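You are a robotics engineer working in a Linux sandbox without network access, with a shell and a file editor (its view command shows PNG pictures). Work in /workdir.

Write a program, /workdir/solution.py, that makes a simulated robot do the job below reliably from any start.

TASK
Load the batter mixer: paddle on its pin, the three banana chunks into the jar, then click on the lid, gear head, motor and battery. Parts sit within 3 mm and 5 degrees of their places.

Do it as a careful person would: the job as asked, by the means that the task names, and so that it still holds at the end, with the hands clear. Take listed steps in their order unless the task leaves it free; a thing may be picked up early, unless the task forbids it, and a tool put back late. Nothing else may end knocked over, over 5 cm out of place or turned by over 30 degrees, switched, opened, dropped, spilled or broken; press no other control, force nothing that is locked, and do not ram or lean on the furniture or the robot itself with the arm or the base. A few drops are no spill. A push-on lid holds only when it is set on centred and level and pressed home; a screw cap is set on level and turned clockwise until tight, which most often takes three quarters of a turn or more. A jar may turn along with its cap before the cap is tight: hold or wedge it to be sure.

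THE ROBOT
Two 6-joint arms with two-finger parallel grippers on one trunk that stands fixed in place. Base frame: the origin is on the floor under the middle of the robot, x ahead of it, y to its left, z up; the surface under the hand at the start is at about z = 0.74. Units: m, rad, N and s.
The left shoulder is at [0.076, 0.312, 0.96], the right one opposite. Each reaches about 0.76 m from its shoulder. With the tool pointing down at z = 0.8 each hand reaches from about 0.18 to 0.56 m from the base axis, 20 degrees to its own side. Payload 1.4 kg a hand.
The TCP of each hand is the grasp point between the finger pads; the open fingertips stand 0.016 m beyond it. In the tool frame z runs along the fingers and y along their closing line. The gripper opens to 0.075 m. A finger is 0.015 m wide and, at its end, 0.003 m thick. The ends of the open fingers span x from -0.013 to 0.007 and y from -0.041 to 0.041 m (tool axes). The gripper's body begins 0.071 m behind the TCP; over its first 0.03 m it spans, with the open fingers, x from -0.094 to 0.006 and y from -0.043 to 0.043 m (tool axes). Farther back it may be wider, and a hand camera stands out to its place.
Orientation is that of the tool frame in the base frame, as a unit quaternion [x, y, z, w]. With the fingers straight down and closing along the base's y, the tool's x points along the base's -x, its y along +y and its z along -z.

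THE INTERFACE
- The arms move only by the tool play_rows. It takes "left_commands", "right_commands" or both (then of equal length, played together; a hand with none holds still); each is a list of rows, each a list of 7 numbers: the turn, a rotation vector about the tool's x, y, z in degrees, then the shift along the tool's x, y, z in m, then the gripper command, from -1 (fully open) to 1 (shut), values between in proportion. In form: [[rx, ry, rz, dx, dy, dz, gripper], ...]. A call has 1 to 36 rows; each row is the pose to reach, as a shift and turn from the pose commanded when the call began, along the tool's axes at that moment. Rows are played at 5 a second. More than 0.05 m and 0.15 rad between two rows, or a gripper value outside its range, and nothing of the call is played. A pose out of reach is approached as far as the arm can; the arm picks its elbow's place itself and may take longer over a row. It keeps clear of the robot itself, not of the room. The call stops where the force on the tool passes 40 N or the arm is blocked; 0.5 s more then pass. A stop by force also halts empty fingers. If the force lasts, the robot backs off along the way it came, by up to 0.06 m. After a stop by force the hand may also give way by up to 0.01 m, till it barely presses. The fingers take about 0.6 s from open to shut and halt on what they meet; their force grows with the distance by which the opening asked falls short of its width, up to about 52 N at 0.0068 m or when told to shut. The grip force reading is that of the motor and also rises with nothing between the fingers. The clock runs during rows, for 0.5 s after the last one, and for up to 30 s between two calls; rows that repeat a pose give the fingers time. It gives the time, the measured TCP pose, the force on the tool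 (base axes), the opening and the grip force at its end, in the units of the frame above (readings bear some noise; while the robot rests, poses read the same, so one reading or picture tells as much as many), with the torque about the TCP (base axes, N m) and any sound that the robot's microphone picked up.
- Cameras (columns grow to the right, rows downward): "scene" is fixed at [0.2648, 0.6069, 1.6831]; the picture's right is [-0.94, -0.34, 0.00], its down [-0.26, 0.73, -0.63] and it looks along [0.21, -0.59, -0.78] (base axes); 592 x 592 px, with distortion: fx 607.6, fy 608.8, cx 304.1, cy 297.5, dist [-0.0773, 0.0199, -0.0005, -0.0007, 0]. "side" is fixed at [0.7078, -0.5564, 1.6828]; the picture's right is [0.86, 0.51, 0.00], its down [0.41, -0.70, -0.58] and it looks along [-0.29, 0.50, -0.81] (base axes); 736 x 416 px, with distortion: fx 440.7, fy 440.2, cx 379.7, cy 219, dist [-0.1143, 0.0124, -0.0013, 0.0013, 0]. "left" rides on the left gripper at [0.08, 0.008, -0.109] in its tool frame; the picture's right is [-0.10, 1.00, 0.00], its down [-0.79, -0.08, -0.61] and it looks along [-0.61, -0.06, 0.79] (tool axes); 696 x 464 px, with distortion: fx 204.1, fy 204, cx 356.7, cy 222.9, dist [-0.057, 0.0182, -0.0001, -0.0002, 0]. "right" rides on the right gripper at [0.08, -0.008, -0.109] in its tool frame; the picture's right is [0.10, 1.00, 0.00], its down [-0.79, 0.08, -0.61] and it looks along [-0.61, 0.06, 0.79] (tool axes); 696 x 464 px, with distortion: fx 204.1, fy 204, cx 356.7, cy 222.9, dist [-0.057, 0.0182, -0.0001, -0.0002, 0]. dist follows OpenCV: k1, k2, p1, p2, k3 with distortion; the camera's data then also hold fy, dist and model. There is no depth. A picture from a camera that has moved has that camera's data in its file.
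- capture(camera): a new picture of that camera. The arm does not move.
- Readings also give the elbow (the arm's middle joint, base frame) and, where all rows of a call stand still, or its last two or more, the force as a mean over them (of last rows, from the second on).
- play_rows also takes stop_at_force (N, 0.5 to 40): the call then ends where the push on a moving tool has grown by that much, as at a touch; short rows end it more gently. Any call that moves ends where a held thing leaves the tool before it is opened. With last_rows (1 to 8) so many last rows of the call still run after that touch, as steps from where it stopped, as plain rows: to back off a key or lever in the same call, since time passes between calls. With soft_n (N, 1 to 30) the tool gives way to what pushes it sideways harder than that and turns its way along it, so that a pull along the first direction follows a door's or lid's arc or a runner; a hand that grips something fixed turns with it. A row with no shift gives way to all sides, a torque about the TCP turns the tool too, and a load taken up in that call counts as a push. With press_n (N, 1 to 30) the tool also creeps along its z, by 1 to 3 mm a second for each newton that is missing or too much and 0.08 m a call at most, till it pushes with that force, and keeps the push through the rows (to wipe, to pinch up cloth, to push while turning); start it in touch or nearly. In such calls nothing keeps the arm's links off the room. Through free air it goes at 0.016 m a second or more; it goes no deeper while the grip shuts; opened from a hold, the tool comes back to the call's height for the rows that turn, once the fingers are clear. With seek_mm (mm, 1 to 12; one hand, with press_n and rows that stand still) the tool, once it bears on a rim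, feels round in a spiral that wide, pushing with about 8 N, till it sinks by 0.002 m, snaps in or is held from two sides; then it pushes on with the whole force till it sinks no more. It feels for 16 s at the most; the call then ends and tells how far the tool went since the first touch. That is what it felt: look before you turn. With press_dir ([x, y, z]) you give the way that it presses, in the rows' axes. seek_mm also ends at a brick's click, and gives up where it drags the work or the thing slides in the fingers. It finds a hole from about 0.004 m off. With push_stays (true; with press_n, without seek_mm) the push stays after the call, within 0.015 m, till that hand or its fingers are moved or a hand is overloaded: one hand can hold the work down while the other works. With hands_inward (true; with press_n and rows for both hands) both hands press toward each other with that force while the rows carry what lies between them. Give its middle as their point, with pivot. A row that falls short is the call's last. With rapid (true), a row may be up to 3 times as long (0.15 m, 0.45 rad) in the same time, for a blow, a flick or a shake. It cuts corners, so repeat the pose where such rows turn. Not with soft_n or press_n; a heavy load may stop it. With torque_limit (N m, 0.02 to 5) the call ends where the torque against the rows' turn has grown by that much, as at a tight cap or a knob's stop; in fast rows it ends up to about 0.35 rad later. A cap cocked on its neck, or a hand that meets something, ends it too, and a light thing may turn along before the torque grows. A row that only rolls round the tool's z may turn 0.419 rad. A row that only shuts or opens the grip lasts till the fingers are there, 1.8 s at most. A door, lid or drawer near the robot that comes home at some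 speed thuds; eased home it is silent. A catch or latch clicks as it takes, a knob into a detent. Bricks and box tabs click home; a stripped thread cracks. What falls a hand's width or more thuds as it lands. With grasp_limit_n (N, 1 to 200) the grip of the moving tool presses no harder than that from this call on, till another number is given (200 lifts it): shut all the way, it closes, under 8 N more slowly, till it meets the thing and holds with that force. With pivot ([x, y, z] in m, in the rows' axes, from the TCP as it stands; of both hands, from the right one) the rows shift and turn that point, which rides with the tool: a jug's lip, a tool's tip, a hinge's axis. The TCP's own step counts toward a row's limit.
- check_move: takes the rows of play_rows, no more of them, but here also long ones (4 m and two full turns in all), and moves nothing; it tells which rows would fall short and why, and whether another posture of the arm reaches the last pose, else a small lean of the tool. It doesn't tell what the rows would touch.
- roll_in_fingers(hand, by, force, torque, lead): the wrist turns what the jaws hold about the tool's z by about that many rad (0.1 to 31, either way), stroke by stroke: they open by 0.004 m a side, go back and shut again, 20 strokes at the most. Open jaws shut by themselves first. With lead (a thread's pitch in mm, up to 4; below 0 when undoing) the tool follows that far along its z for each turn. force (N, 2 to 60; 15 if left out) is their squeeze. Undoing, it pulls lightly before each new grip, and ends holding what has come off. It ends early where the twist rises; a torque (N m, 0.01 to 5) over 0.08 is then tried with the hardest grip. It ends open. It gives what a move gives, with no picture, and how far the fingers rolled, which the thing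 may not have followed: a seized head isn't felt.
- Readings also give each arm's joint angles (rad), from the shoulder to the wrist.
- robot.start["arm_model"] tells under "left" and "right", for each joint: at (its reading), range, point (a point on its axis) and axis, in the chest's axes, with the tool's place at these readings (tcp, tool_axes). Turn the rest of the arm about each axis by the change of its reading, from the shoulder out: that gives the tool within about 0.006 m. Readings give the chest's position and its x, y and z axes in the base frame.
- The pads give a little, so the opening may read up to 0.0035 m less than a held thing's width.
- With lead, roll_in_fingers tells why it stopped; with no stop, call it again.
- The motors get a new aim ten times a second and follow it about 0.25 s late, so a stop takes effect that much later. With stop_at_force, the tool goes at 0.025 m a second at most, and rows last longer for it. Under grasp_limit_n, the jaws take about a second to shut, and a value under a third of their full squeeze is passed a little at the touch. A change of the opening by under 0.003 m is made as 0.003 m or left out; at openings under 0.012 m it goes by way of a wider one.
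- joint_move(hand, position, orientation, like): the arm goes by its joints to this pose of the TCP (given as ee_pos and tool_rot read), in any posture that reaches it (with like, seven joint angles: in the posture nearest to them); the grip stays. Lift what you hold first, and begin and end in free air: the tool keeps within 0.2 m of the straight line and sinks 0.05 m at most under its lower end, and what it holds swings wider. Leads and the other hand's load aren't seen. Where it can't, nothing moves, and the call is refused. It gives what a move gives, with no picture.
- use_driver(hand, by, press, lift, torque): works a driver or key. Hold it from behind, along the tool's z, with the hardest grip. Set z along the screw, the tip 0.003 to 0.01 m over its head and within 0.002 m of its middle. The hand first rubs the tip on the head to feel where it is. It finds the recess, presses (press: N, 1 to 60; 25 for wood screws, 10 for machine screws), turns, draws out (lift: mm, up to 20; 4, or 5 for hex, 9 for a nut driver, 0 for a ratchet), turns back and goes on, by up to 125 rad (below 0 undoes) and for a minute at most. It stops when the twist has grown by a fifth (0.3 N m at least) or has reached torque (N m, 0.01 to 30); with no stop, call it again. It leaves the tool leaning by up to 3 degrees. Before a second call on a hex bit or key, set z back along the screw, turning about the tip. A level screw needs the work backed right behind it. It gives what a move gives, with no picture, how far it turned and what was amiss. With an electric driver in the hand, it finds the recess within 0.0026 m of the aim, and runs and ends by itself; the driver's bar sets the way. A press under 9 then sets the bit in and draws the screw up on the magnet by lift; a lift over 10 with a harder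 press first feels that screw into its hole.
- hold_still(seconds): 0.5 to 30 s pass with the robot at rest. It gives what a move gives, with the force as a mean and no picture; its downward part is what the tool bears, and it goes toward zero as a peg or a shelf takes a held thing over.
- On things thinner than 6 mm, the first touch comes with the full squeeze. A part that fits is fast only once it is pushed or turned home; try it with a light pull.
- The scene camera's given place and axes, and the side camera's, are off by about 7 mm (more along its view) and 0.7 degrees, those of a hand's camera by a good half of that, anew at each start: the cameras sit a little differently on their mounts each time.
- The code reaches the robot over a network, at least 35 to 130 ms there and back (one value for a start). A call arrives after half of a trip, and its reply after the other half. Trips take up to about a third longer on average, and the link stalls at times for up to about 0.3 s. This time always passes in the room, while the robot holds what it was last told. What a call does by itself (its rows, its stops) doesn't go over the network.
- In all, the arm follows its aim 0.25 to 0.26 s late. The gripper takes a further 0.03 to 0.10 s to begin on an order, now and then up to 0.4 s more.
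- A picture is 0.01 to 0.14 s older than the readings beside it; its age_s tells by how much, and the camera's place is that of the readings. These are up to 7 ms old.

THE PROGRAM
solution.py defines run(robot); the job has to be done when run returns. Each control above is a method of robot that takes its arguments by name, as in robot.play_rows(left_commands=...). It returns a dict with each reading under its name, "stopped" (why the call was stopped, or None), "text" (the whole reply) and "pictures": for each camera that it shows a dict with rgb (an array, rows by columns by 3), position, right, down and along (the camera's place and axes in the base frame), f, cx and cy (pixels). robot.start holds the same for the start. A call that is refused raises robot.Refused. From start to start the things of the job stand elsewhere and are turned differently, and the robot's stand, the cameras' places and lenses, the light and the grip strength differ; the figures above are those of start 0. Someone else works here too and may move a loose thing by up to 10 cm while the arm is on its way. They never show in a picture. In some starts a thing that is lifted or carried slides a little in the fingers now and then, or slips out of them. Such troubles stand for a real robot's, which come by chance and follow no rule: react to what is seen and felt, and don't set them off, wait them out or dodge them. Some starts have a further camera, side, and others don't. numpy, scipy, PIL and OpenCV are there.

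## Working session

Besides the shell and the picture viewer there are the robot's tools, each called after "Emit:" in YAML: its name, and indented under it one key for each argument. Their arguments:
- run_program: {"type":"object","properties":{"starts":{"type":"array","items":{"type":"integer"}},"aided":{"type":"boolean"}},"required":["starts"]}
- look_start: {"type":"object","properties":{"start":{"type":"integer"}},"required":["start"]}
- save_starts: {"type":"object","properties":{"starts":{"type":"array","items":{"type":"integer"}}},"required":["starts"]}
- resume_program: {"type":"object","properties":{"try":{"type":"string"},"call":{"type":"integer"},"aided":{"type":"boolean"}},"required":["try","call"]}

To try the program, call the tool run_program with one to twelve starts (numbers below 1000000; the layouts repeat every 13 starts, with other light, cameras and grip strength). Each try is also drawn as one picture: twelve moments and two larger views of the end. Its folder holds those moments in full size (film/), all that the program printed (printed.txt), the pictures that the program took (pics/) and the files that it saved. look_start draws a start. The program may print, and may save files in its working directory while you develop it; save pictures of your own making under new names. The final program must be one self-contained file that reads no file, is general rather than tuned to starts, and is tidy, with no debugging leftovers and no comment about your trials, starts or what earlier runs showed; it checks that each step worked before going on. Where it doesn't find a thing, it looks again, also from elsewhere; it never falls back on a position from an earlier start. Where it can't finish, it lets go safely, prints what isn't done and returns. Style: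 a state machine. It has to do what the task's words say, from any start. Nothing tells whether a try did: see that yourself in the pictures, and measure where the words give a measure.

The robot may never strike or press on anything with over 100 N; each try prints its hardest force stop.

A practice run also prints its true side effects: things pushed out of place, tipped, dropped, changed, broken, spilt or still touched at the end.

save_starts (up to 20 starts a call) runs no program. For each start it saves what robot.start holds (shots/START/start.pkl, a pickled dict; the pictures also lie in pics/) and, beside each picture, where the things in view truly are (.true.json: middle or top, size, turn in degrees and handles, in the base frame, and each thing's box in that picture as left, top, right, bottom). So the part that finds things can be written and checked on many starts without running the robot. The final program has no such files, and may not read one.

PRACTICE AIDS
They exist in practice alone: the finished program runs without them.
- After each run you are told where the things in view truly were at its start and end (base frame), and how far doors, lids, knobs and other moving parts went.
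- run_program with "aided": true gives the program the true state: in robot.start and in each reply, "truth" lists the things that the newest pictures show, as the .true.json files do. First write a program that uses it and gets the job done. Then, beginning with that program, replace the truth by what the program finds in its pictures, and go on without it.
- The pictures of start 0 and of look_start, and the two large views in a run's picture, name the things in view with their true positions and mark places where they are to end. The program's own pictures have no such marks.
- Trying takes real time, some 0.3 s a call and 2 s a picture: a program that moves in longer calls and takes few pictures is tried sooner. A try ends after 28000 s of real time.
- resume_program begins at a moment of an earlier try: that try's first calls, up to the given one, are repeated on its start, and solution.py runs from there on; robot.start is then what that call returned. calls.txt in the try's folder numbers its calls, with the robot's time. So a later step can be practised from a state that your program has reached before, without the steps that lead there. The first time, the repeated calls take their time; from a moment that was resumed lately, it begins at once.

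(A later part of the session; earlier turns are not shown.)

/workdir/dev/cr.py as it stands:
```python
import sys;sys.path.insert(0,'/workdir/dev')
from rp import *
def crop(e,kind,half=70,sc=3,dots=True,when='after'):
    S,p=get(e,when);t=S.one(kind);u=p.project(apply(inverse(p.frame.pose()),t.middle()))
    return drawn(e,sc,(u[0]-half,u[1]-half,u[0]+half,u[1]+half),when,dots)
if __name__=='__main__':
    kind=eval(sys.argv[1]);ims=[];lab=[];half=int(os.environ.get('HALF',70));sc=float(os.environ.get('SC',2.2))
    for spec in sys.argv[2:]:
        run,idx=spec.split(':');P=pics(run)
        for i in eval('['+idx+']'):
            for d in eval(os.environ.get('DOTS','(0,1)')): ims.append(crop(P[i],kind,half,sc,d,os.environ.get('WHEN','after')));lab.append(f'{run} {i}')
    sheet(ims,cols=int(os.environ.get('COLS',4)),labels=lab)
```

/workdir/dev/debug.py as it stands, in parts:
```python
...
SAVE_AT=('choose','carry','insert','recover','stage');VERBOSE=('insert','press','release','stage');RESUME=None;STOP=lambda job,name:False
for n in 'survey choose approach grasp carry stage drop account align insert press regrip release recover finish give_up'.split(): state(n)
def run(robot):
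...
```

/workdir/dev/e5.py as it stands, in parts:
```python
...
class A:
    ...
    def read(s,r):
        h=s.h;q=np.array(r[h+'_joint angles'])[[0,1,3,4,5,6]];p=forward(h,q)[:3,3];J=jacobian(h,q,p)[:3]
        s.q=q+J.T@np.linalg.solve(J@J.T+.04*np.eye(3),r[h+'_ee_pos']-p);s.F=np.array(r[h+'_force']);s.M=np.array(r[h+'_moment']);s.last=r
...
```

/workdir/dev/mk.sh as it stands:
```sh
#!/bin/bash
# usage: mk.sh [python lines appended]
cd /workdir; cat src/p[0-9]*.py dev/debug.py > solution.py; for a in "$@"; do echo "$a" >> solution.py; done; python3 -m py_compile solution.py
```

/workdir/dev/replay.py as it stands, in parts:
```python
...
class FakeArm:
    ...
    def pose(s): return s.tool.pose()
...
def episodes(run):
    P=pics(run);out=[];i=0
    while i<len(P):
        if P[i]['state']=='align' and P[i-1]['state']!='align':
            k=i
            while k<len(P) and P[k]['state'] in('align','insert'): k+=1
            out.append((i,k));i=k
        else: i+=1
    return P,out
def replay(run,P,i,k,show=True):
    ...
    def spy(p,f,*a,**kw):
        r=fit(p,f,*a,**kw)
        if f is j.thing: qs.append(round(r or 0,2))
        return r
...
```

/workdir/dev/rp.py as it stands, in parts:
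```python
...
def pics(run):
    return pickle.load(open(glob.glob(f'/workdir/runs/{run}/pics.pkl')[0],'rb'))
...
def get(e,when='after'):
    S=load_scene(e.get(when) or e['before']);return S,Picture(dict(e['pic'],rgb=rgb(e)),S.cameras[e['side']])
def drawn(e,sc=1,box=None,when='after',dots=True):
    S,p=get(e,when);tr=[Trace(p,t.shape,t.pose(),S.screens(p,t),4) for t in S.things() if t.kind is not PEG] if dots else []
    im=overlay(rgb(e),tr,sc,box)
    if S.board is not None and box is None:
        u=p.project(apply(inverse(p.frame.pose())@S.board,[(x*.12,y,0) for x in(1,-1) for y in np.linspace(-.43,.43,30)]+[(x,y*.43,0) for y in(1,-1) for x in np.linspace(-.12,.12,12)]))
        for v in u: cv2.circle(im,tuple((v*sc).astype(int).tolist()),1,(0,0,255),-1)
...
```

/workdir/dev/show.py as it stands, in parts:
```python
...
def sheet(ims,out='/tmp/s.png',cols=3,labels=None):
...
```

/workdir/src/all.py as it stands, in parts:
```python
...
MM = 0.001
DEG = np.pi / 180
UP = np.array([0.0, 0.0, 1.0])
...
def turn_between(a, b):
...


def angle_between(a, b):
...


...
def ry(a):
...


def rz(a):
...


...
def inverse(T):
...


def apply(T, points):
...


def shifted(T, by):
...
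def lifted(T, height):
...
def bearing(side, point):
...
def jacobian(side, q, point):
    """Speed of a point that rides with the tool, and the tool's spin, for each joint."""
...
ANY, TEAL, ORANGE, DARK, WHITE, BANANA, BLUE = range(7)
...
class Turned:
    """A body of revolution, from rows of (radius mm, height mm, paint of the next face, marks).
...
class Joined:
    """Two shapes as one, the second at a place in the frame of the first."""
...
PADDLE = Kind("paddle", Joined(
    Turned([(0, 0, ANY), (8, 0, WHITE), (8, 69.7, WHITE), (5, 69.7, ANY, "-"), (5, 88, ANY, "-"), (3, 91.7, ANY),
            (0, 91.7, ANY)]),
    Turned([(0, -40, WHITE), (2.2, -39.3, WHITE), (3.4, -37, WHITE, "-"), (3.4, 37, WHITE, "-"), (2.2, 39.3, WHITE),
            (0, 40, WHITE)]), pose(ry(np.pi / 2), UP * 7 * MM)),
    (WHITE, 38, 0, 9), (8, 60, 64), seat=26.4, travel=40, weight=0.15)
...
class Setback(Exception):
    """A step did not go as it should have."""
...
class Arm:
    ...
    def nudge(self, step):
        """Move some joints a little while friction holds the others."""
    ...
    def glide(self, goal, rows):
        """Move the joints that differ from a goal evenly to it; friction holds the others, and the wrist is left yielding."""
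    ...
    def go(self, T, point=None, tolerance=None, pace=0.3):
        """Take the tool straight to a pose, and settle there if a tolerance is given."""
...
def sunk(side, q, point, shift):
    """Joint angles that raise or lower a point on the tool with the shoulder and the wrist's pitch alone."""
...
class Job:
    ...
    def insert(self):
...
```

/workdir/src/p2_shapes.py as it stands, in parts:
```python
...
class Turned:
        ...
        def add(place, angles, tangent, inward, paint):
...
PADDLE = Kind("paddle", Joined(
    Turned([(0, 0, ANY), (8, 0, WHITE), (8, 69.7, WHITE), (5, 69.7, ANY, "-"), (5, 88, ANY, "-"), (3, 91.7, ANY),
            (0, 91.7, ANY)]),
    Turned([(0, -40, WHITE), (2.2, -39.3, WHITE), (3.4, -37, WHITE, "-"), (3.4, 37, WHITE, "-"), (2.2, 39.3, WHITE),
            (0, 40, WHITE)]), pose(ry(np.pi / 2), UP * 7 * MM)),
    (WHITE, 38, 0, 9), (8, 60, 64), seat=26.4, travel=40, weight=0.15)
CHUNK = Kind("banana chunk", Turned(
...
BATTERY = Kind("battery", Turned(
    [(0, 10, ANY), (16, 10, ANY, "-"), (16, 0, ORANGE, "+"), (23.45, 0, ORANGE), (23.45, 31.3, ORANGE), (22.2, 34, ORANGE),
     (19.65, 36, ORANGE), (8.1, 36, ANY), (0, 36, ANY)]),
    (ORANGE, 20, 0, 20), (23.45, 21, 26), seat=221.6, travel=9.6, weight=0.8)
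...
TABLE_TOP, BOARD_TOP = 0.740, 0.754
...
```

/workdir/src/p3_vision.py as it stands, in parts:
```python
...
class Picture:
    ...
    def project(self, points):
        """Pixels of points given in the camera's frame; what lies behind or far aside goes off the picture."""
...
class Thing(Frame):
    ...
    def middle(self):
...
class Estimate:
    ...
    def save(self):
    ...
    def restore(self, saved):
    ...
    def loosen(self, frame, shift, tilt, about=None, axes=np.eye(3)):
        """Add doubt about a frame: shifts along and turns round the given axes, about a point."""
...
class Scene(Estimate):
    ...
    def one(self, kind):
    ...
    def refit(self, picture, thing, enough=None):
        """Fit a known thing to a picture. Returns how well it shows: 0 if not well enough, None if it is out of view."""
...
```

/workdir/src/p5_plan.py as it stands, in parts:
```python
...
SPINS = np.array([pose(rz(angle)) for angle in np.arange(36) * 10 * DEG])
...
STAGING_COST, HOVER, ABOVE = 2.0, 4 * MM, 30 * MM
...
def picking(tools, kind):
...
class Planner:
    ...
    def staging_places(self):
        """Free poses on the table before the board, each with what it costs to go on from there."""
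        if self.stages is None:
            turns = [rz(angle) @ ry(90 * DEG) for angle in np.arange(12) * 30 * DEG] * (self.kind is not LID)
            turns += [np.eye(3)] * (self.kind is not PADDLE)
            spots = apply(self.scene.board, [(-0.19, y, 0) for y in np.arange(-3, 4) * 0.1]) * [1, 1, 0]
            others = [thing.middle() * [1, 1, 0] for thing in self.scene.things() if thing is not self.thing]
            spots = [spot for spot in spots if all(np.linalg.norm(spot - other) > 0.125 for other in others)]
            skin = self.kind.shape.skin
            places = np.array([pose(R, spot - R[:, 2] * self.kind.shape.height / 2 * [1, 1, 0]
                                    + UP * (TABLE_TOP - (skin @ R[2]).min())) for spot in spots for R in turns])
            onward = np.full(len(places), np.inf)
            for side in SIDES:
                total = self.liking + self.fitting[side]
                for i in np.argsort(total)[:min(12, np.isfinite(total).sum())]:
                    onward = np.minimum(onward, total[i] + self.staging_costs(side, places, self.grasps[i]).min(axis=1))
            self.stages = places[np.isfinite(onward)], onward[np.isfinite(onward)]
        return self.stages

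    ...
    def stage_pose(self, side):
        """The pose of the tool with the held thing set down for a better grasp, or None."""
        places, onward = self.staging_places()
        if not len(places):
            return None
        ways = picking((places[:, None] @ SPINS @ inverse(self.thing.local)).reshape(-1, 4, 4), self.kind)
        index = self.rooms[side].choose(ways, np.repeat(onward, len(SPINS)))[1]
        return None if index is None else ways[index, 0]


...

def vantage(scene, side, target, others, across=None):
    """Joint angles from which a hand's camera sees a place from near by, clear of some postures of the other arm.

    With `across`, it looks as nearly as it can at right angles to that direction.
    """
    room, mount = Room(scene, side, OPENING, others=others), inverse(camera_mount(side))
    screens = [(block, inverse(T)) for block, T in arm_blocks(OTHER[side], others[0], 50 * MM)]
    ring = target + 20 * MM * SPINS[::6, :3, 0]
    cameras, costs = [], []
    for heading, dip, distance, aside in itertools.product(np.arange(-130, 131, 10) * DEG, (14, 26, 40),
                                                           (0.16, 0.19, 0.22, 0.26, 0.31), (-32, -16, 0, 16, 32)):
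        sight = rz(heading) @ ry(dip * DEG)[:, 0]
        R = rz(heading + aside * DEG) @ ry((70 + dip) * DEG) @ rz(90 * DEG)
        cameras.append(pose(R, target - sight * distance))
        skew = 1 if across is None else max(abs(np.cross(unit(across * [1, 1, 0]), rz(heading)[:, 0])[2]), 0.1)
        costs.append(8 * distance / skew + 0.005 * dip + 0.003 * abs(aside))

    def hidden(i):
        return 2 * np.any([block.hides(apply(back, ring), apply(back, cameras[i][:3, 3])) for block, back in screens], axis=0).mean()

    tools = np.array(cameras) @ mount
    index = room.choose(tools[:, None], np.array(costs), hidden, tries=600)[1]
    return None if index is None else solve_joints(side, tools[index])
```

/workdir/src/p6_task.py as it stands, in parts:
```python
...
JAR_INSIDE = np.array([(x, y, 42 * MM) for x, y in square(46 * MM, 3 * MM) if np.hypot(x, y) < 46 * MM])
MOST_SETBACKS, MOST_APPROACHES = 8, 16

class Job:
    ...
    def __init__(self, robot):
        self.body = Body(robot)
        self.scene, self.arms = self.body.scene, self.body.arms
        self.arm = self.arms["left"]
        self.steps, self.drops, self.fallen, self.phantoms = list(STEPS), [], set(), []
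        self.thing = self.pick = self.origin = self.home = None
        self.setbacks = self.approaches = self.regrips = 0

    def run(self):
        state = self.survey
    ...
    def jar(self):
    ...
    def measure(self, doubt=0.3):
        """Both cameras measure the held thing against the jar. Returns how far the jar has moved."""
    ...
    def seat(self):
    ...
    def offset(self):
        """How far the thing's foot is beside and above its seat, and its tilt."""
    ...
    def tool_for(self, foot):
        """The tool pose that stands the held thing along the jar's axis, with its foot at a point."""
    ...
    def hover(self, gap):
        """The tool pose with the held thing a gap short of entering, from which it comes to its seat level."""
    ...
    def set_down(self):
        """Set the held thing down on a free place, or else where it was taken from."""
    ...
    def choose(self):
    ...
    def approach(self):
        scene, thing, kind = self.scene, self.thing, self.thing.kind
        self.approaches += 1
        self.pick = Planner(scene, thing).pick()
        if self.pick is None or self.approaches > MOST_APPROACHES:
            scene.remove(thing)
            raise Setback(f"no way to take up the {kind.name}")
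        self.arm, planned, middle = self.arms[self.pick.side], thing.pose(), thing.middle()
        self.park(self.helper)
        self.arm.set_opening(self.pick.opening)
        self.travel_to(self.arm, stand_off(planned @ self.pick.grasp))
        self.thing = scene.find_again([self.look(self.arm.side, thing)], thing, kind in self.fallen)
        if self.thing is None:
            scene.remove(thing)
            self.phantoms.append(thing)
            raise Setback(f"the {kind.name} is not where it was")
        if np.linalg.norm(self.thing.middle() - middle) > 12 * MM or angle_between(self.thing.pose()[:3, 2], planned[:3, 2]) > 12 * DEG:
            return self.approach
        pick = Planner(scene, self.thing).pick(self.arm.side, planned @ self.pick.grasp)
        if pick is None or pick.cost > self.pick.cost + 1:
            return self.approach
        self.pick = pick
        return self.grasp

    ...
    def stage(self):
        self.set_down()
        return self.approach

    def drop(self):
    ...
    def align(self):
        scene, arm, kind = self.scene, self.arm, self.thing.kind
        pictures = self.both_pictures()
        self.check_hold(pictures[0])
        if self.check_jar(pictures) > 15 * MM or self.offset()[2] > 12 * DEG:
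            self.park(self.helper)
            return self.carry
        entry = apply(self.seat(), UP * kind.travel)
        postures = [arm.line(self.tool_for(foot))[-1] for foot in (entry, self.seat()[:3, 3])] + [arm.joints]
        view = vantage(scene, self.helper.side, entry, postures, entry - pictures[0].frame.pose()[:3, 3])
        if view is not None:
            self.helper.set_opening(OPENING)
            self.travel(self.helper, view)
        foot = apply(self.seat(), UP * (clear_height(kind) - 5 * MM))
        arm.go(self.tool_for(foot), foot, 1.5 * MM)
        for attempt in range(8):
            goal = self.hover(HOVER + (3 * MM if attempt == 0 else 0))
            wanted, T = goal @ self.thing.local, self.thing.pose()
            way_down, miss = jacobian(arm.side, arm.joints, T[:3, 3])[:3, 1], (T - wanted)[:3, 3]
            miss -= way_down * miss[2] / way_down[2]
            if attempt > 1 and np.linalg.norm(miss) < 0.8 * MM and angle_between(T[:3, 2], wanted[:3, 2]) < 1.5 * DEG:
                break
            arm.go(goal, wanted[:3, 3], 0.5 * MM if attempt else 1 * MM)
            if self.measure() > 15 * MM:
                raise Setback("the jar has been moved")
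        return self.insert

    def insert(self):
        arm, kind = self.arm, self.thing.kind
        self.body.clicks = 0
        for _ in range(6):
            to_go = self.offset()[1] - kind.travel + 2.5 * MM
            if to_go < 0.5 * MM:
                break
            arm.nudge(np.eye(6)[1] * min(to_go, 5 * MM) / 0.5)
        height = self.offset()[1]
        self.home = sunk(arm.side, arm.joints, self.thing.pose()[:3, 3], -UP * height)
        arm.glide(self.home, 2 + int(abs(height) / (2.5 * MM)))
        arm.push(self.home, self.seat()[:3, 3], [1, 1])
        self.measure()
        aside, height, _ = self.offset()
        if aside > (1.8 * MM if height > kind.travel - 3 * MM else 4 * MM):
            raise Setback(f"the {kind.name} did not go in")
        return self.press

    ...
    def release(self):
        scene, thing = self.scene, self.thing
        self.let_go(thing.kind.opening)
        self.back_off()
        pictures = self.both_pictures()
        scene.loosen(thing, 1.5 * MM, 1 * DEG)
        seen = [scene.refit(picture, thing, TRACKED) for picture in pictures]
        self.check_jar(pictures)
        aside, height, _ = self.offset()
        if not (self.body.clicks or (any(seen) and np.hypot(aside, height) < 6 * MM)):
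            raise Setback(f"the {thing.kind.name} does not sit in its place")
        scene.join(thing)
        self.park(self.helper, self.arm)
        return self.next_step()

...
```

```bash
cd /workdir/dev && cat > /tmp/v2.py <<'E'
import sys;sys.path.insert(0,'/workdir/dev')
from replay import *
from cr import crop
ims=[]
for run,ep,n in (('029_start4',1,22),('029_start3',0,8),('029_start2',0,10)):
    P,eps=episodes(run);replay(run,P,*eps[ep],show=False)
    S,p=get(P[n]);t=S.one(PADDLE);u=p.project(apply(inverse(p.frame.pose())@t.pose(),UP*.015));b=(u[0]-52,u[1]-34,u[0]+52,u[1]+30)
    ims+=[np.clip((drawn(P[n],6,b,dots=d).astype(float)-drawn(P[n],6,b,dots=0).mean())*2+128,0,255).astype(np.uint8) for d in (0,1)]
sheet(ims,cols=2)
E
OMP_NUM_THREADS=1 python3 /tmp/v2.py
```

```text
(no output)
```

View /tmp/s.png

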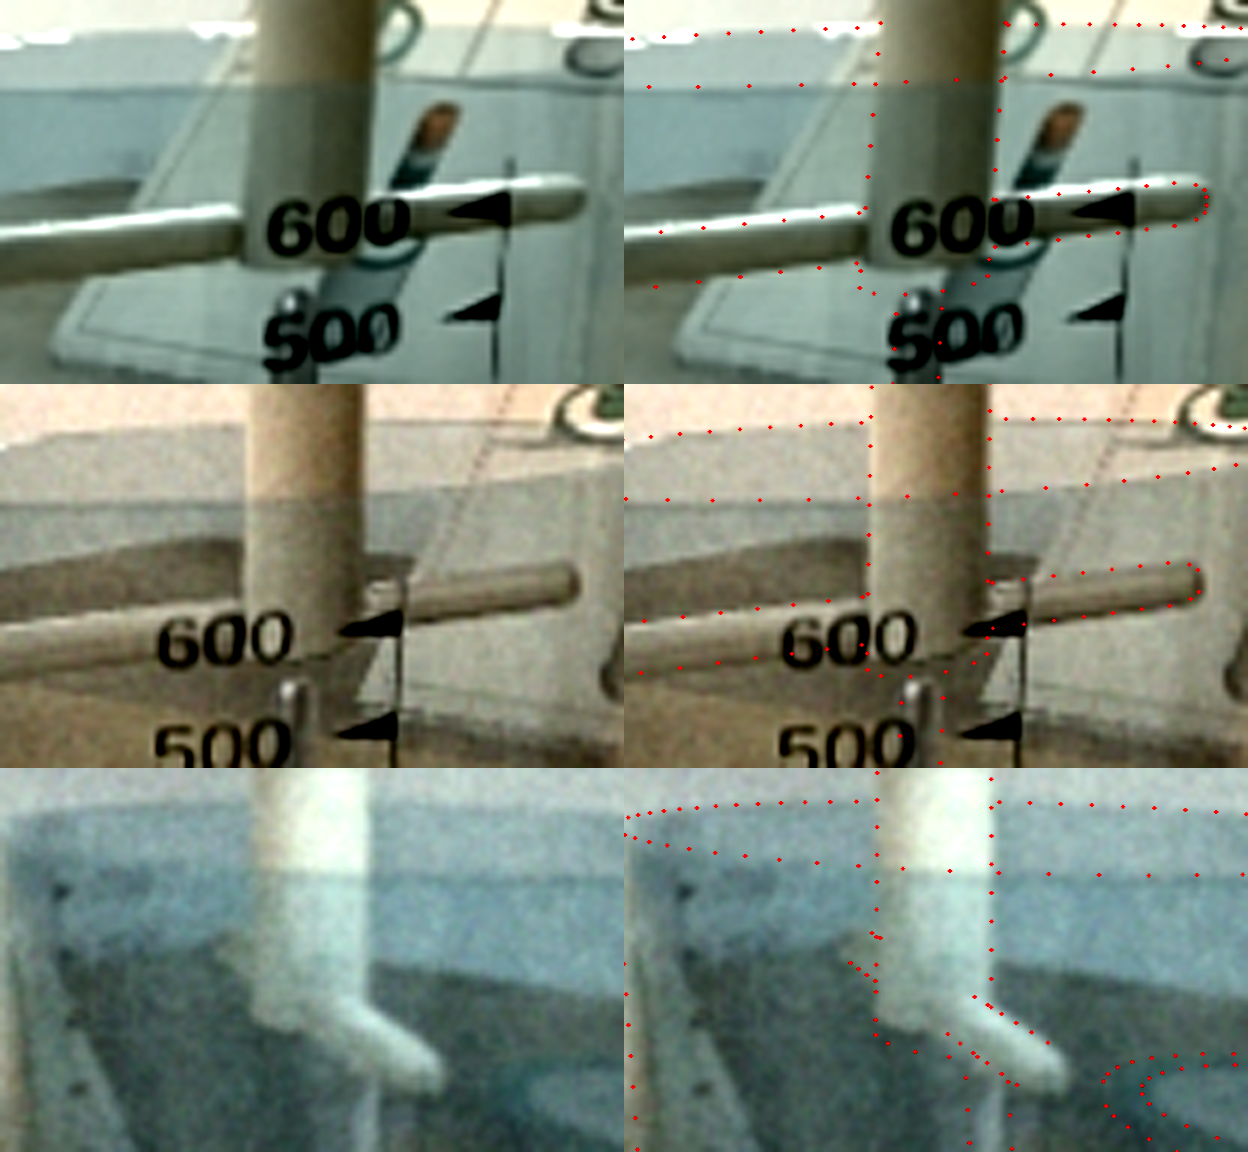

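```bash
cd /workdir/dev && cat > /tmp/v3.py <<'E'
import sys;sys.path.insert(0,'/workdir/dev')
from replay import *
import replay as RP
from multiprocessing import Pool
def shape(bz=4,br=3.4,bl=40,r=8,sh=69.7,mr=5,top=91.7):
    return Joined(Turned([(0,0,ANY),(r,0,WHITE),(r,sh,WHITE),(mr,sh,ANY,"-"),(mr,top-3.7,ANY,"-"),(mr-2,top,ANY),(0,top,ANY)]),
    Turned([(0,-bl,WHITE),(2.2,-bl+.7,WHITE),(br,-bl+3,WHITE,"-"),(br,bl-3,WHITE,"-"),(2.2,bl-.7,WHITE),(0,bl,WHITE)]),pose(ry(np.pi/2),UP*bz*MM))
D=[]
for run,idx in (('029_start2',(3,4,5,7,8,10,24,25)),('029_start3',(3,4,5,8)),('029_start4',(3,4,5,6,8,9,11,21,22))):
    P=pics(run)
    for i in idx: D.append(get(P[i]))
def ev(kw):
    sh=shape(**kw);qs=[]
    for S,p in D:
        t=S.one(PADDLE);t.shape=sh;sv=S.save();S.loosen(t,3*MM,3*DEG,t.middle());q=S.refit(p,t,.3) or 0;S.loosen(t,1*MM,1*DEG,t.middle());q=S.refit(p,t,.3) or 0;S.restore(sv);qs.append(q)
    return kw,round(np.mean(qs),3)
base=eval(sys.argv[1]);L=[base]+[dict(base,**{k:v}) for k,vs in eval(sys.argv[2]).items() for v in vs]
with Pool(2) as p:
    for r in p.map(ev,L): print(r)
E
OMP_NUM_THREADS=1 python3 /tmp/v3.py "dict(bz=4)" "dict(bz=(3,3.5,4.5,5,7),br=(3,3.7,4),bl=(39,41),r=(7.6,7.8,8.2),sh=(68.7,70.7,71.7),mr=(4.5,4.75,5.3),top=(90.7,92.7))"
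```

```text
({'bz': 4}, np.float64(0.751))
({'bz': 3}, np.float64(0.747))
({'bz': 3.5}, np.float64(0.75))
({'bz': 4.5}, np.float64(0.751))
({'bz': 5}, np.float64(0.749))
({'bz': 7}, np.float64(0.726))
({'bz': 4, 'br': 3}, np.float64(0.717))
({'bz': 4, 'br': 3.7}, np.float64(0.771))
({'bz': 4, 'br': 4}, np.float64(0.768))
({'bz': 4, 'bl': 39}, np.float64(0.749))
({'bz': 4, 'bl': 41}, np.float64(0.751))
({'bz': 4, 'r': 7.6}, np.float64(0.72))
({'bz': 4, 'r': 7.8}, np.float64(0.745))
({'bz': 4, 'r': 8.2}, np.float64(0.737))
({'bz': 4, 'sh': 68.7}, np.float64(0.752))
({'bz': 4, 'sh': 70.7}, np.float64(0.75))
({'bz': 4, 'sh': 71.7}, np.float64(0.741))
({'bz': 4, 'mr': 4.5}, np.float64(0.716))
({'bz': 4, 'mr': 4.75}, np.float64(0.742))
({'bz': 4, 'mr': 5.3}, np.float64(0.737))
({'bz': 4, 'top': 90.7}, np.float64(0.754))
({'bz': 4, 'top': 92.7}, np.float64(0.746))
```

```bash
cd /workdir/dev && OMP_NUM_THREADS=1 python3 /tmp/v3.py "dict(bz=4.2,br=3.85,r=7.95,sh=69.3,top=91.3)" "dict(bz=(3.5,3.9,4.6,5),br=(3.7,4),bl=(39.5,40.5),sh=(68.3,70),top=(90.3,92))"; cd /workdir; python3 - <<'E'
def sub(f,a,b,n=1):
    s=open(f).read();assert a in s,(f,a);open(f,'w').write(s.replace(a,b) if n==0 else s.replace(a,b,n))
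f='src/p2_shapes.py'
sub(f,'''(8, 69.7, WHITE), (5, 69.7, ANY, "-"), (5, 88, ANY, "-"), (3, 91.7, ANY),
            (0, 91.7, ANY)]),
    Turned([(0, -40, WHITE), (2.2, -39.3, WHITE), (3.4, -37, WHITE, "-"), (3.4, 37, WHITE, "-"), (2.2, 39.3, WHITE),
            (0, 40, WHITE)]), pose(ry(np.pi / 2), UP * 7 * MM)),''','''(8, 69.5, WHITE), (5, 69.5, ANY, "-"), (5, 88, ANY, "-"), (3, 91.5, ANY),
            (0, 91.5, ANY)]),
    Turned([(0, -40, WHITE), (2.5, -39.2, WHITE), (3.85, -36.5, WHITE, "-"), (3.85, 36.5, WHITE, "-"), (2.5, 39.2, WHITE),
            (0, 40, WHITE)]), pose(ry(np.pi / 2), UP * 4.1 * MM)),''')
E
cd dev; sed -i 's/qs.append(round(r or 0,2))/qs.append(round(float(r or 0),2))/' replay.py; N=2 OMP_NUM_THREADS=1 python3 replay.py 029_start2 029_start3 029_start4
```

```text
({'bz': 4.2, 'br': 3.85, 'r': 7.95, 'sh': 69.3, 'top': 91.3}, np.float64(0.778))
({'bz': 3.5, 'br': 3.85, 'r': 7.95, 'sh': 69.3, 'top': 91.3}, np.float64(0.772))
({'bz': 3.9, 'br': 3.85, 'r': 7.95, 'sh': 69.3, 'top': 91.3}, np.float64(0.777))
({'bz': 4.6, 'br': 3.85, 'r': 7.95, 'sh': 69.3, 'top': 91.3}, np.float64(0.769))
({'bz': 5, 'br': 3.85, 'r': 7.95, 'sh': 69.3, 'top': 91.3}, np.float64(0.76))
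({'bz': 4.2, 'br': 3.7, 'r': 7.95, 'sh': 69.3, 'top': 91.3}, np.float64(0.771))
({'bz': 4.2, 'br': 4, 'r': 7.95, 'sh': 69.3, 'top': 91.3}, np.float64(0.766))
({'bz': 4.2, 'br': 3.85, 'r': 7.95, 'sh': 69.3, 'top': 91.3, 'bl': 39.5}, np.float64(0.768))
({'bz': 4.2, 'br': 3.85, 'r': 7.95, 'sh': 69.3, 'top': 91.3, 'bl': 40.5}, np.float64(0.775))
({'bz': 4.2, 'br': 3.85, 'r': 7.95, 'sh': 68.3, 'top': 91.3}, np.float64(0.777))
({'bz': 4.2, 'br': 3.85, 'r': 7.95, 'sh': 70, 'top': 91.3}, np.float64(0.773))
({'bz': 4.2, 'br': 3.85, 'r': 7.95, 'sh': 69.3, 'top': 90.3}, np.float64(0.771))
({'bz': 4.2, 'br': 3.85, 'r': 7.95, 'sh': 69.3, 'top': 92}, np.float64(0.777))
029_start2 5 paddle err rad -0.9 side -0.2 z -0.1 tilt 3.5/3 [0.77]
029_start2 7 paddle err rad -0.1 side 0.0 z -0.7 tilt 4.5/4 [0.76, 0.72]
029_start2 9 paddle err rad 0.4 side -0.7 z -0.4 tilt 3.6/4 [0.77, 0.71]
029_start2 11 paddle err rad 0.5 side -0.9 z -0.7 tilt 4.3/4 [0.81, 0.69]
029_start2 13 paddle err rad 0.3 side -0.5 z -0.2 tilt 3.2/4 [0.81, 0.71]
029_start2 15 paddle err rad 0.9 side -0.4 z -0.0 tilt 3.0/3 [0.79, 0.68]
029_start2 17 paddle err rad 0.5 side -0.4 z -0.6 tilt 2.4/2 [0.72, 0.74]

029_start2 22 paddle err rad 0.4 side -0.0 z 0.0 tilt 1.9/2 [0.76]
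029_start2 24 paddle err rad 0.7 side -0.5 z -0.2 tilt 3.6/4 [0.79, 0.76]
029_start2 26 paddle err rad 0.2 side -0.7 z -1.0 tilt 4.2/4 [0.79, 0.66]
029_start2 28 paddle err rad 0.2 side 0.4 z -0.0 tilt 3.6/3 [0.68, 0.69, 0.75]

029_start3 5 paddle err rad 0.3 side 0.3 z -0.0 tilt 1.1/1 [0.83]
029_start3 7 paddle err rad -0.1 side 0.6 z -0.8 tilt 2.3/3 [0.85, 0.82]

029_start3 12 paddle err rad 2.9 side -1.1 z -10.9 tilt 1.1/11 [0.56, 0.56]

029_start4 6 paddle err rad -2.3 side 0.5 z -0.8 tilt 2.1/2 [0.81]
029_start4 8 paddle err rad 0.4 side 0.2 z -0.2 tilt 4.5/5 [0.81, 0.82]
029_start4 10 paddle err rad 0.1 side 0.7 z -0.1 tilt 4.9/5 [0.81, 0.85]
029_start4 12 paddle err rad 0.3 side -0.2 z -0.3 tilt 5.0/5 [0.8, 0.82]

029_start4 17 paddle err rad -2.3 side 0.6 z -0.3 tilt 0.9/3 [0.82]
029_start4 19 paddle err rad -0.1 side 0.7 z -0.7 tilt 0.7/1 [0.81, 0.83]
029_start4 21 paddle err rad 0.4 side 0.4 z -0.6 tilt 0.8/1 [0.76, 0.83]
029_start4 23 paddle err rad -0.7 side 0.4 z -0.6 tilt 1.0/1 [0.75, 0.85]
029_start4 25 paddle err rad 0.4 side 0.4 z -1.1 tilt 3.3/3 [0.76, 0.68]
```

```bash
cd /workdir && grep -v "jar ok\|settle" runs/029_start2/log.txt | cut -c1-130 | grep -v "#[0-9]* [lr] n" | awk '/== stage/{f=1} f' | head -64
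```

```text
== stage paddle #151 t=195 real=414
  pic50 #154 right 
     hold q0.65 slid 0.1mm 0.2deg w15.0 
== approach paddle #160 t=216 real=445
     pick right c0.4 th45 sk-0 h60 staged=False q[ 57.7  52.7 100.   51.8 128.8 -54. ]
  pic51 #163 right 
     find paddle 0.53 e[-5.4 14.2 37.8] tl4/90
== approach paddle #163 t=219 real=450
     pick right c0.0 th35 sk-0 h60 staged=False q[ 31.5  10.2 143.7  -6.2  87.    0.8]
  pic52 #166 right 
     find paddle None
     find paddle None
  !!  the paddle is not where it was
== recover paddle #166 t=227 real=459
  pic53 #169 right 
  pic54 #170 left 
     find paddle None
  pic55 #171 left 
     find paddle None
  pic56 #172 right 
     find paddle None
  pic57 #174 left 
     find paddle None
  pic58 #177 right 
     find paddle None
  pic59 #180 left 
     find paddle None
  pic60 #183 right 
     find paddle None
  pic61 #186 left 
     find paddle None
  pic62 #189 right 
     find paddle None
  pic63 #192 left 
     find paddle None
  pic64 #195 right 
     find paddle None
  pic65 #198 left 
     find paddle None
  pic66 #201 right 
     find paddle None
  pic67 #204 left 
     find paddle None
  pic68 #207 right 
     find paddle None
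== choose paddle #207 t=306 real=550
  pic69 #209 left 
     find paddle None
  pic70 #210 right 
     find paddle None
  pic71 #212 left 
     find paddle None
  pic72 #215 right 
     find paddle None
  pic73 #218 left 
     find paddle None
  pic74 #221 right 
     find paddle None
  pic75 #224 left 
     find paddle None
  pic76 #227 right 
     find paddle None
  pic77 #230 left 
     find paddle None
```

```bash
cd /workdir/dev && SC=0.9 COLS=2 OMP_NUM_THREADS=1 python3 rp.py 029_start2:51,52,53,58
```

```text
(no output)
```

View /tmp/s.png

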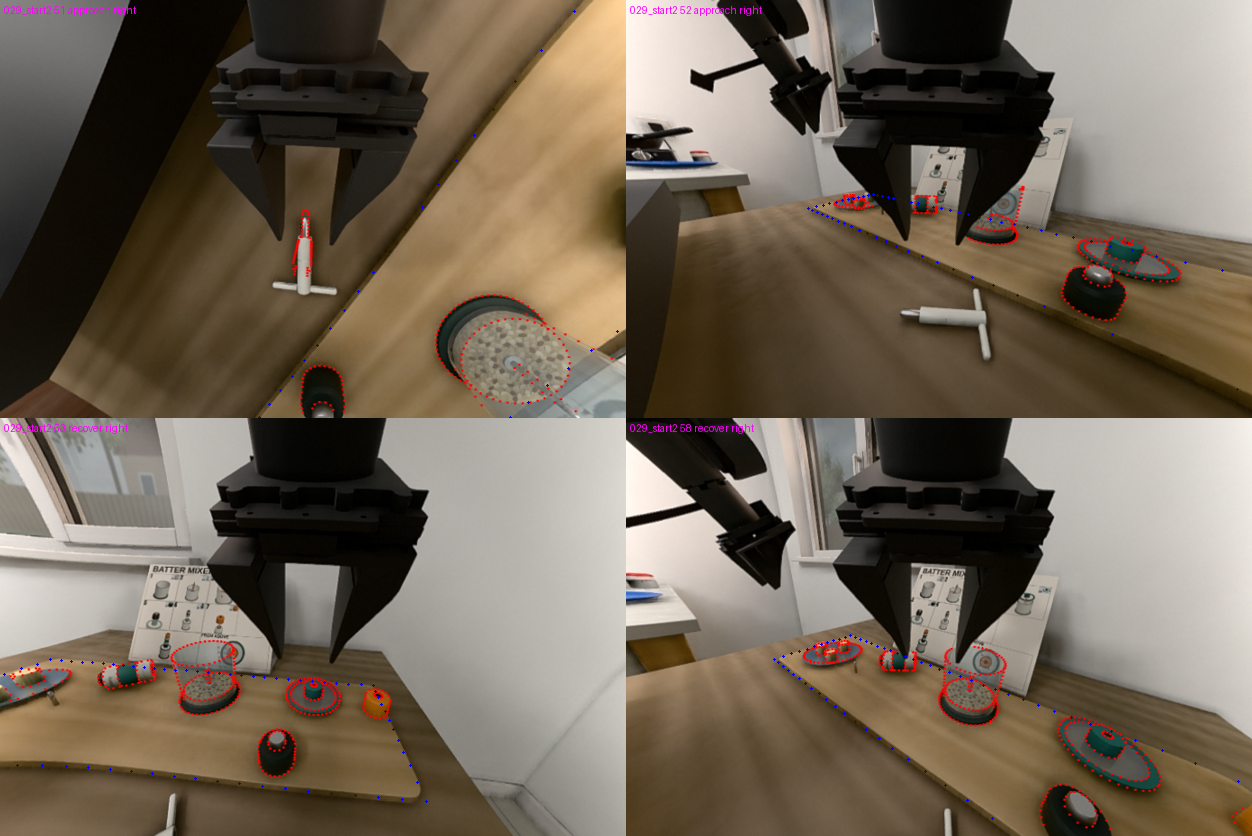

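```bash
cd /workdir && python3 - <<'E'
def sub(f,a,b,n=1):
    s=open(f).read();assert a in s,(f,a);open(f,'w').write(s.replace(a,b) if n==0 else s.replace(a,b,n))
sub('src/p2_shapes.py','seat=26.4, travel=40','seat=26.4, travel=39')
f='src/p5_plan.py'
sub(f,'''def vantage(scene, side, target, others, across=None):
    """Joint angles from which a hand's camera sees a place from near by, clear of some postures of the other arm.

    With `across`, it looks as nearly as it can at right angles to that direction.
    """''','''def vantage(scene, side, target, others, across, best_dip):
    """Joint angles from which a hand's camera sees a place from near by, clear of some postures of the other arm.

    It looks as nearly as it can at right angles to the direction `across`, and down by `best_dip` degrees.
    """''')
sub(f,"skew = 1 if across is None else max(","skew = max(")
sub(f,"0.005 * dip +","0.012 * abs(dip - best_dip) +")
sub(f,"turns = [rz(angle) @ ry(90 * DEG) for","turns = [rz(angle) @ ry(90 * DEG) @ rz(90 * DEG) for")
sub(f,'''        ways = picking((places[:, None] @ SPINS @ inverse(self.thing.local)).reshape(-1, 4, 4), self.kind)
        index = self.rooms[side].choose(ways, np.repeat(onward, len(SPINS)))[1]''','''        places = (places[:, None] @ SPINS).reshape(-1, 4, 4)
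        rise = TABLE_TOP - (places[:, 2, :3] @ self.kind.shape.skin.T).min(axis=1) - places[:, 2, 3]
        ways = picking(lifted(places, rise[:, None]) @ inverse(self.thing.local), self.kind)
        index = self.rooms[side].choose(ways, np.repeat(onward, len(SPINS)) + rise / (10 * MM))[1]''')
f='src/p6_task.py'
sub(f,"entry - pictures[0].frame.pose()[:3, 3])","entry - pictures[0].frame.pose()[:3, 3],\n                       26 if kind is PADDLE else 14)")
s=open(f).read();a=s.index("        for attempt in range(8):");b=s.index("        self.home = sunk(arm.side, arm.joints, self.thing.pose()[:3, 3], -UP * height)")
s=s[:a]+'''        self.misses = 0
        return self.aim

    def aim(self):
        """Hold the thing just over its seat; after a miss, a little nearer or farther than it looks right."""
        arm = self.arm
        allowance = rz(bearing(arm.side, self.jar.middle()))[:, 0] * ALLOWANCES[self.misses] * MM
        for attempt in range(8):
            goal = shifted(self.hover(HOVER + (3 * MM if attempt == 0 else 0)), allowance)
            wanted, T = goal @ self.thing.local, self.thing.pose()
            way_down, miss = jacobian(arm.side, arm.joints, T[:3, 3])[:3, 1], (T - wanted)[:3, 3]
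            miss -= way_down * miss[2] / way_down[2]
            if attempt > 1 and np.linalg.norm(miss) < 0.8 * MM and angle_between(T[:3, 2], wanted[:3, 2]) < 1.5 * DEG:
                break
            arm.go(goal, wanted[:3, 3], 0.5 * MM if attempt else 1 * MM)
            if self.measure() > 15 * MM:
                raise Setback("the jar has been moved")
        return self.insert

    def insert(self):
        arm, kind = self.arm, self.thing.kind
        self.body.clicks, height, halts = 0, self.offset()[1], 0
        for _ in range(9):
            if height < kind.travel - 3 * MM or halts == 3:
                break
            arm.nudge(np.eye(6)[1] * 10 * MM / 1.0)
            before, height = height, self.offset()[1]
            halts = halts + 1 if before - height < 0.5 * MM and height < kind.travel + 2 * MM else 0
        if height > kind.travel - 2 * MM and kind is not BATTERY:
            self.misses += 1
            if self.misses == len(ALLOWANCES):
                raise Setback(f"the {kind.name} does not find its way in")
            arm.glide(arm.joints - np.eye(6)[1] * 0.8 * DEG, 3)
            return self.aim
'''.replace("10 * MM / 1.0","0.55 * DEG")+s[b:]
s=s.replace("self.setbacks = self.approaches = self.regrips = 0\n\n","self.setbacks = self.approaches = self.misses = self.regrips = 0\n\n",1)
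s=s.replace("MOST_SETBACKS, MOST","ALLOWANCES = (0, 0, 1.3, -1.3, 2.5, -2.5)\nMOST_SETBACKS, MOST",1)
open(f,'w').write(s)
sub(f,'''        scene.loosen(thing, 1.5 * MM, 1 * DEG)
        seen''','''        thing.local = self.tool_for(self.seat()[:3, 3]) @ inverse(self.arm.pose()) @ thing.local if False else pose(turn_between(thing.local[:3, 2], UP) @ thing.local[:3, :3], self.seat()[:3, 3])
        scene.loosen(thing, 2 * MM, [1 * DEG, 1 * DEG, 6 * DEG])
        seen'''.replace("self.tool_for(self.seat()[:3, 3]) @ inverse(self.arm.pose()) @ thing.local if False else ",""))
sub(f,'''        self.set_down()
        return self.approach''','''        self.set_down()
        self.fallen.add(self.thing.kind)
        return self.approach''')
sub(f,'''            self.phantoms.append(thing)
''','''            self.phantoms.append(thing)
            self.fallen.add(kind)
''')
sub('dev/debug.py',"account align insert","account align aim insert")
sub('dev/replay.py',"in('align','insert')","in('align','aim','insert')")
E
grep -n "thing.local = pose(turn_between(thing.local" src/p6_task.py; dev/mk.sh
```

```text
458:        thing.local = pose(turn_between(thing.local[:3, 2], UP) @ thing.local[:3, :3], self.seat()[:3, 3])
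```

Emit:
run_program:
  starts: [2,3,4,5,6,7]
  aided: true

```text
start 2: the program ran to its end; ended at 610 s after 456 calls; force stops 0; side effects: none; picture: runs/030_start2/film.png
truly, at the start (base frame, m): mixer jar middle [0.567, -0.097, 0.804], turned 83.0 degrees; mixing paddle middle [0.494, 0.166, 0.8], turned -14.0 degrees; banana chunk middle [0.491, 0.322, 0.772], turned -89.0 degrees; banana chunk middle [0.487, 0.263, 0.772], turned -39.0 degrees; banana chunk middle [0.541, 0.289, 0.772], turned 11.0 degrees; splash lid middle [0.591, -0.313, 0.771], turned -175.0 degrees; gear head middle [0.448, -0.267, 0.776], turned 14.0 degrees; motor unit middle [0.574, 0.101, 0.777], turned 130.0 degrees; battery pack middle [0.57, -0.439, 0.772], turned -109.0 degrees; banana saucer middle [0.507, 0.292, 0.76], turned -89.0 degrees
truly, at the end (base frame, m): mixer jar middle [0.569, -0.097, 0.804], turned 83.0 degrees; mixing paddle middle [0.569, -0.097, 0.827], turned -38.0 degrees; banana chunk middle [0.549, -0.08, 0.802], turned -124.0 degrees; banana chunk middle [0.575, -0.126, 0.798], turned -72.0 degrees; banana chunk middle [0.593, -0.091, 0.793], turned 84.0 degrees; splash lid middle [0.569, -0.097, 0.864], turned -153.0 degrees; gear head middle [0.569, -0.097, 0.888], turned 28.0 degrees; motor unit middle [0.569, -0.097, 0.942], turned -172.0 degrees; battery pack middle [0.569, -0.097, 0.994], turned -65.0 degrees; banana saucer middle [0.507, 0.292, 0.76], turned -89.0 degrees; mixer board middle [0.529, -0.033, 0.762], turned -89.0 degrees
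The mixer is loaded and put together.
left to do 0 calls 456 real 1165

start 3: the program ran to its end; ended at 542 s after 424 calls; force stops 0; side effects: none; picture: runs/030_start3/film.png
truly, at the start (base frame, m): mixer jar middle [0.505, 0.12, 0.804], turned -42.0 degrees; mixing paddle middle [0.486, 0.298, 0.8], turned -14.0 degrees; banana chunk middle [0.484, 0.454, 0.772], turned -89.0 degrees; banana chunk middle [0.48, 0.395, 0.772], turned -39.0 degrees; banana chunk middle [0.533, 0.421, 0.772], turned 11.0 degrees; splash lid middle [0.467, -0.186, 0.771], turned -89.0 degrees; gear head middle [0.586, -0.147, 0.776], turned 66.0 degrees; motor unit middle [0.532, -0.067, 0.777], turned -89.0 degrees; battery pack middle [0.581, -0.345, 0.767], turned 107.0 degrees; banana saucer middle [0.499, 0.423, 0.76], turned -89.0 degrees
truly, at the end (base frame, m): mixer jar middle [0.506, 0.12, 0.804], turned -42.0 degrees; mixing paddle middle [0.507, 0.12, 0.827], turned -40.0 degrees; banana chunk middle [0.535, 0.12, 0.794], turned 140.0 degrees; banana chunk middle [0.479, 0.113, 0.794], turned -23.0 degrees; banana chunk middle [0.517, 0.091, 0.799], turned -63.0 degrees; splash lid middle [0.506, 0.12, 0.864], turned -59.0 degrees; gear head middle [0.506, 0.12, 0.888], turned 73.0 degrees; motor unit middle [0.506, 0.12, 0.942], turned -127.0 degrees; battery pack middle [0.506, 0.12, 0.994], turned -168.0 degrees; banana saucer middle [0.499, 0.424, 0.76], turned -89.0 degrees; mixer board middle [0.519, 0.099, 0.762], turned -89.0 degrees
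The mixer is loaded and put together.
left to do 0 calls 424 real 1047

start 4: the program ran to its end; ended at 758 s after 585 calls; force stops 1, the hardest at 40 N; side effects: none; picture: runs/030_start4/film.png
truly, at the start (base frame, m): mixer jar middle [0.566, -0.007, 0.804], turned -28.0 degrees; mixing paddle middle [0.487, 0.202, 0.8], turned -15.0 degrees; banana chunk middle [0.487, 0.358, 0.772], turned -90.0 degrees; banana chunk middle [0.482, 0.299, 0.772], turned -40.0 degrees; banana chunk middle [0.536, 0.324, 0.772], turned 10.0 degrees; splash lid middle [0.446, -0.173, 0.771], turned -13.0 degrees; gear head middle [0.443, -0.394, 0.776], turned -90.0 degrees; motor unit middle [0.623, -0.178, 0.777], turned 139.0 degrees; battery pack middle [0.61, -0.37, 0.772], turned -1.0 degrees; mixer board middle [0.518, 0.002, 0.762], turned -90.0 degrees; banana saucer middle [0.502, 0.327, 0.76], turned -90.0 degrees
truly, at the end (base frame, m): mixer jar middle [0.566, -0.007, 0.804], turned -28.0 degrees; mixing paddle middle [0.565, -0.007, 0.827], turned -29.0 degrees; banana chunk middle [0.588, 0.008, 0.794], turned 164.0 degrees; banana chunk middle [0.555, 0.022, 0.797], turned -52.0 degrees; banana chunk middle [0.559, -0.028, 0.793], turned 35.0 degrees; splash lid middle [0.566, -0.007, 0.864], turned 8.0 degrees; gear head middle [0.566, -0.007, 0.888], turned -43.0 degrees; motor unit middle [0.208, -0.167, 0.763], turned 105.0 degrees; battery pack middle [0.61, -0.37, 0.772], turned -1.0 degrees; mixer board middle [0.518, 0.002, 0.762], turned -90.0 degrees; banana saucer middle [0.502, 0.327, 0.76], turned -90.0 degrees
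Setback: the fingers missed the motor
Setback: the motor is not between the fingers
Setback: no way to take up the motor
Setback: the motor is not between the fingers
Setback: the left arm stopped in row 7 (left hand): the force on the tool passed its limit at 40 N (the readings are from after the stop); the commanded pose is now the measured one
Setback: the fingers missed the motor
Setback: the fingers missed the motor
Setback: the motor is not between the fingers
Setback: the motor is not where it was
Not done: motor, battery
Setback: play_rows was refused: row 1 steps farther than a row can; nothing moved
left to do 2 calls 585 real 1139

start 5: the program ran to its end; ended at 509 s after 357 calls; force stops 1, the hardest at 40 N; side effects: none; picture: runs/030_start5/film.png
truly, at the start (base frame, m): mixer jar middle [0.52, 0.028, 0.804], turned -35.0 degrees; mixing paddle middle [0.49, 0.2, 0.8], turned -15.0 degrees; banana chunk middle [0.49, 0.356, 0.772], turned -90.0 degrees; banana chunk middle [0.485, 0.297, 0.772], turned -40.0 degrees; banana chunk middle [0.539, 0.322, 0.772], turned 10.0 degrees; splash lid middle [0.531, -0.277, 0.771], turned -79.0 degrees; gear head middle [0.444, -0.447, 0.771], turned -136.0 degrees; motor unit middle [0.614, -0.125, 0.777], turned 159.0 degrees; battery pack middle [0.568, -0.386, 0.772], turned -177.0 degrees; banana saucer middle [0.505, 0.325, 0.76], turned -90.0 degrees
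truly, at the end (base frame, m): mixer jar middle [0.515, 0.026, 0.804], turned -40.0 degrees; mixing paddle middle [0.515, 0.026, 0.827], turned -6.0 degrees; banana chunk middle [0.531, 0.003, 0.794], turned -81.0 degrees; banana chunk middle [0.494, 0.051, 0.793], turned -101.0 degrees; banana chunk middle [0.489, 0.012, 0.798], turned -33.0 degrees; splash lid middle [0.515, 0.026, 0.864], turned -45.0 degrees; gear head middle [0.515, 0.026, 0.888], turned -29.0 degrees; motor unit middle [0.344, -0.304, 0.784], turned -64.0 degrees; battery pack middle [0.568, -0.386, 0.772], turned -176.0 degrees; banana saucer middle [0.505, 0.325, 0.76], turned -90.0 degrees; mixer board middle [0.52, 0.0, 0.762], turned -90.0 degrees
Setback: the left arm stopped in row 2 (left hand): the arm was blocked (hand on something outside); the commanded pose is now the measured one
Setback: the left arm stopped in row 7 (left hand): the force on the tool passed its limit at 40 N (the readings are from after the stop); the commanded pose is now the measured one
Setback: the motor is not between the fingers
Setback: play_rows was refused: row 1 steps farther than a row can; nothing moved
Setback: play_rows was refused: row 1 steps farther than a row can; nothing moved
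Setback: play_rows was refused: row 1 steps farther than a row can; nothing moved
Setback: play_rows was refused: row 1 steps farther than a row can; nothing moved
Setback: play_rows was refused: row 1 steps farther than a row can; nothing moved
Setback: play_rows was refused: row 1 steps farther than a row can; nothing moved
Not done: motor, battery
Setback: play_rows was refused: row 1 steps farther than a row can; nothing moved
left to do 2 calls 357 real 871

start 6: the program ran to its end; ended at 508 s after 392 calls; force stops 0; side effects: none; picture: runs/030_start6/film.png
truly, at the start (base frame, m): mixer jar middle [0.528, 0.062, 0.804], turned -162.0 degrees; mixing paddle middle [0.54, 0.25, 0.8], turned -15.0 degrees; banana chunk middle [0.54, 0.406, 0.772], turned -90.0 degrees; banana chunk middle [0.535, 0.347, 0.772], turned -40.0 degrees; banana chunk middle [0.589, 0.372, 0.772], turned 10.0 degrees; splash lid middle [0.571, -0.191, 0.771], turned -69.0 degrees; gear head middle [0.495, -0.346, 0.776], turned -90.0 degrees; motor unit middle [0.665, 0.045, 0.777], turned 9.0 degrees; battery pack middle [0.571, -0.351, 0.772], turned -1.0 degrees; banana saucer middle [0.555, 0.375, 0.76], turned -90.0 degrees; mixer board middle [0.57, 0.05, 0.762], turned -90.0 degrees
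truly, at the end (base frame, m): mixer jar middle [0.529, 0.062, 0.804], turned -162.0 degrees; mixing paddle middle [0.529, 0.062, 0.827], turned -31.0 degrees; banana chunk middle [0.506, 0.049, 0.794], turned -164.0 degrees; banana chunk middle [0.556, 0.066, 0.794], turned -32.0 degrees; banana chunk middle [0.524, 0.089, 0.794], turned 76.0 degrees; splash lid middle [0.529, 0.062, 0.864], turned -29.0 degrees; gear head middle [0.529, 0.062, 0.888], turned -45.0 degrees; motor unit middle [0.664, 0.048, 0.777], turned 98.0 degrees; battery pack middle [0.571, -0.351, 0.772], turned -1.0 degrees; banana saucer middle [0.555, 0.375, 0.76], turned -90.0 degrees; mixer board middle [0.57, 0.05, 0.762], turned -90.0 degrees
Setback: the banana chunk is not between the fingers
Setback: no way to take up the motor
Setback: no way to take up the motor
Setback: no way to take up the motor
Setback: no way to take up the motor
Setback: no way to take up the motor
Setback: no way to take up the motor
Setback: no way to take up the motor
Setback: no way to take up the motor
Setback: no way to take up the motor
Not done: motor, battery
left to do 2 calls 392 real 928

start 7: the program ran to its end; ended at 744 s after 575 calls; force stops 0; side effects: none; picture: runs/030_start7/film.png
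truly, at the start (base frame, m): mixer jar middle [0.546, 0.055, 0.804], turned 118.0 degrees; mixing paddle middle [0.48, 0.26, 0.8], turned -12.0 degrees; banana chunk middle [0.473, 0.415, 0.772], turned -87.0 degrees; banana chunk middle [0.471, 0.356, 0.772], turned -37.0 degrees; banana chunk middle [0.524, 0.384, 0.772], turned 13.0 degrees; splash lid middle [0.477, -0.225, 0.771], turned -87.0 degrees; gear head middle [0.494, -0.353, 0.776], turned -44.0 degrees; motor unit middle [0.589, -0.079, 0.777], turned 133.0 degrees; battery pack middle [0.611, -0.174, 0.772], turned -55.0 degrees; banana saucer middle [0.489, 0.385, 0.76], turned -87.0 degrees
truly, at the end (base frame, m): mixer jar middle [0.547, 0.056, 0.804], turned 118.0 degrees; mixing paddle middle [0.547, 0.055, 0.827], turned -47.0 degrees; banana chunk middle [0.576, 0.051, 0.793], turned 148.0 degrees; banana chunk middle [0.527, 0.04, 0.794], turned -168.0 degrees; banana chunk middle [0.545, 0.087, 0.797], turned -42.0 degrees; splash lid middle [0.547, 0.056, 0.864], turned -66.0 degrees; gear head middle [0.547, 0.056, 0.888], turned 3.0 degrees; motor unit middle [0.547, 0.056, 0.942], turned 157.0 degrees; battery pack middle [0.547, 0.056, 0.994], turned -30.0 degrees; banana saucer middle [0.49, 0.385, 0.76], turned -87.0 degrees; mixer board middle [0.52, 0.061, 0.762], turned -87.0 degrees
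The mixer is loaded and put together.
left to do 0 calls 575 real 1525
```

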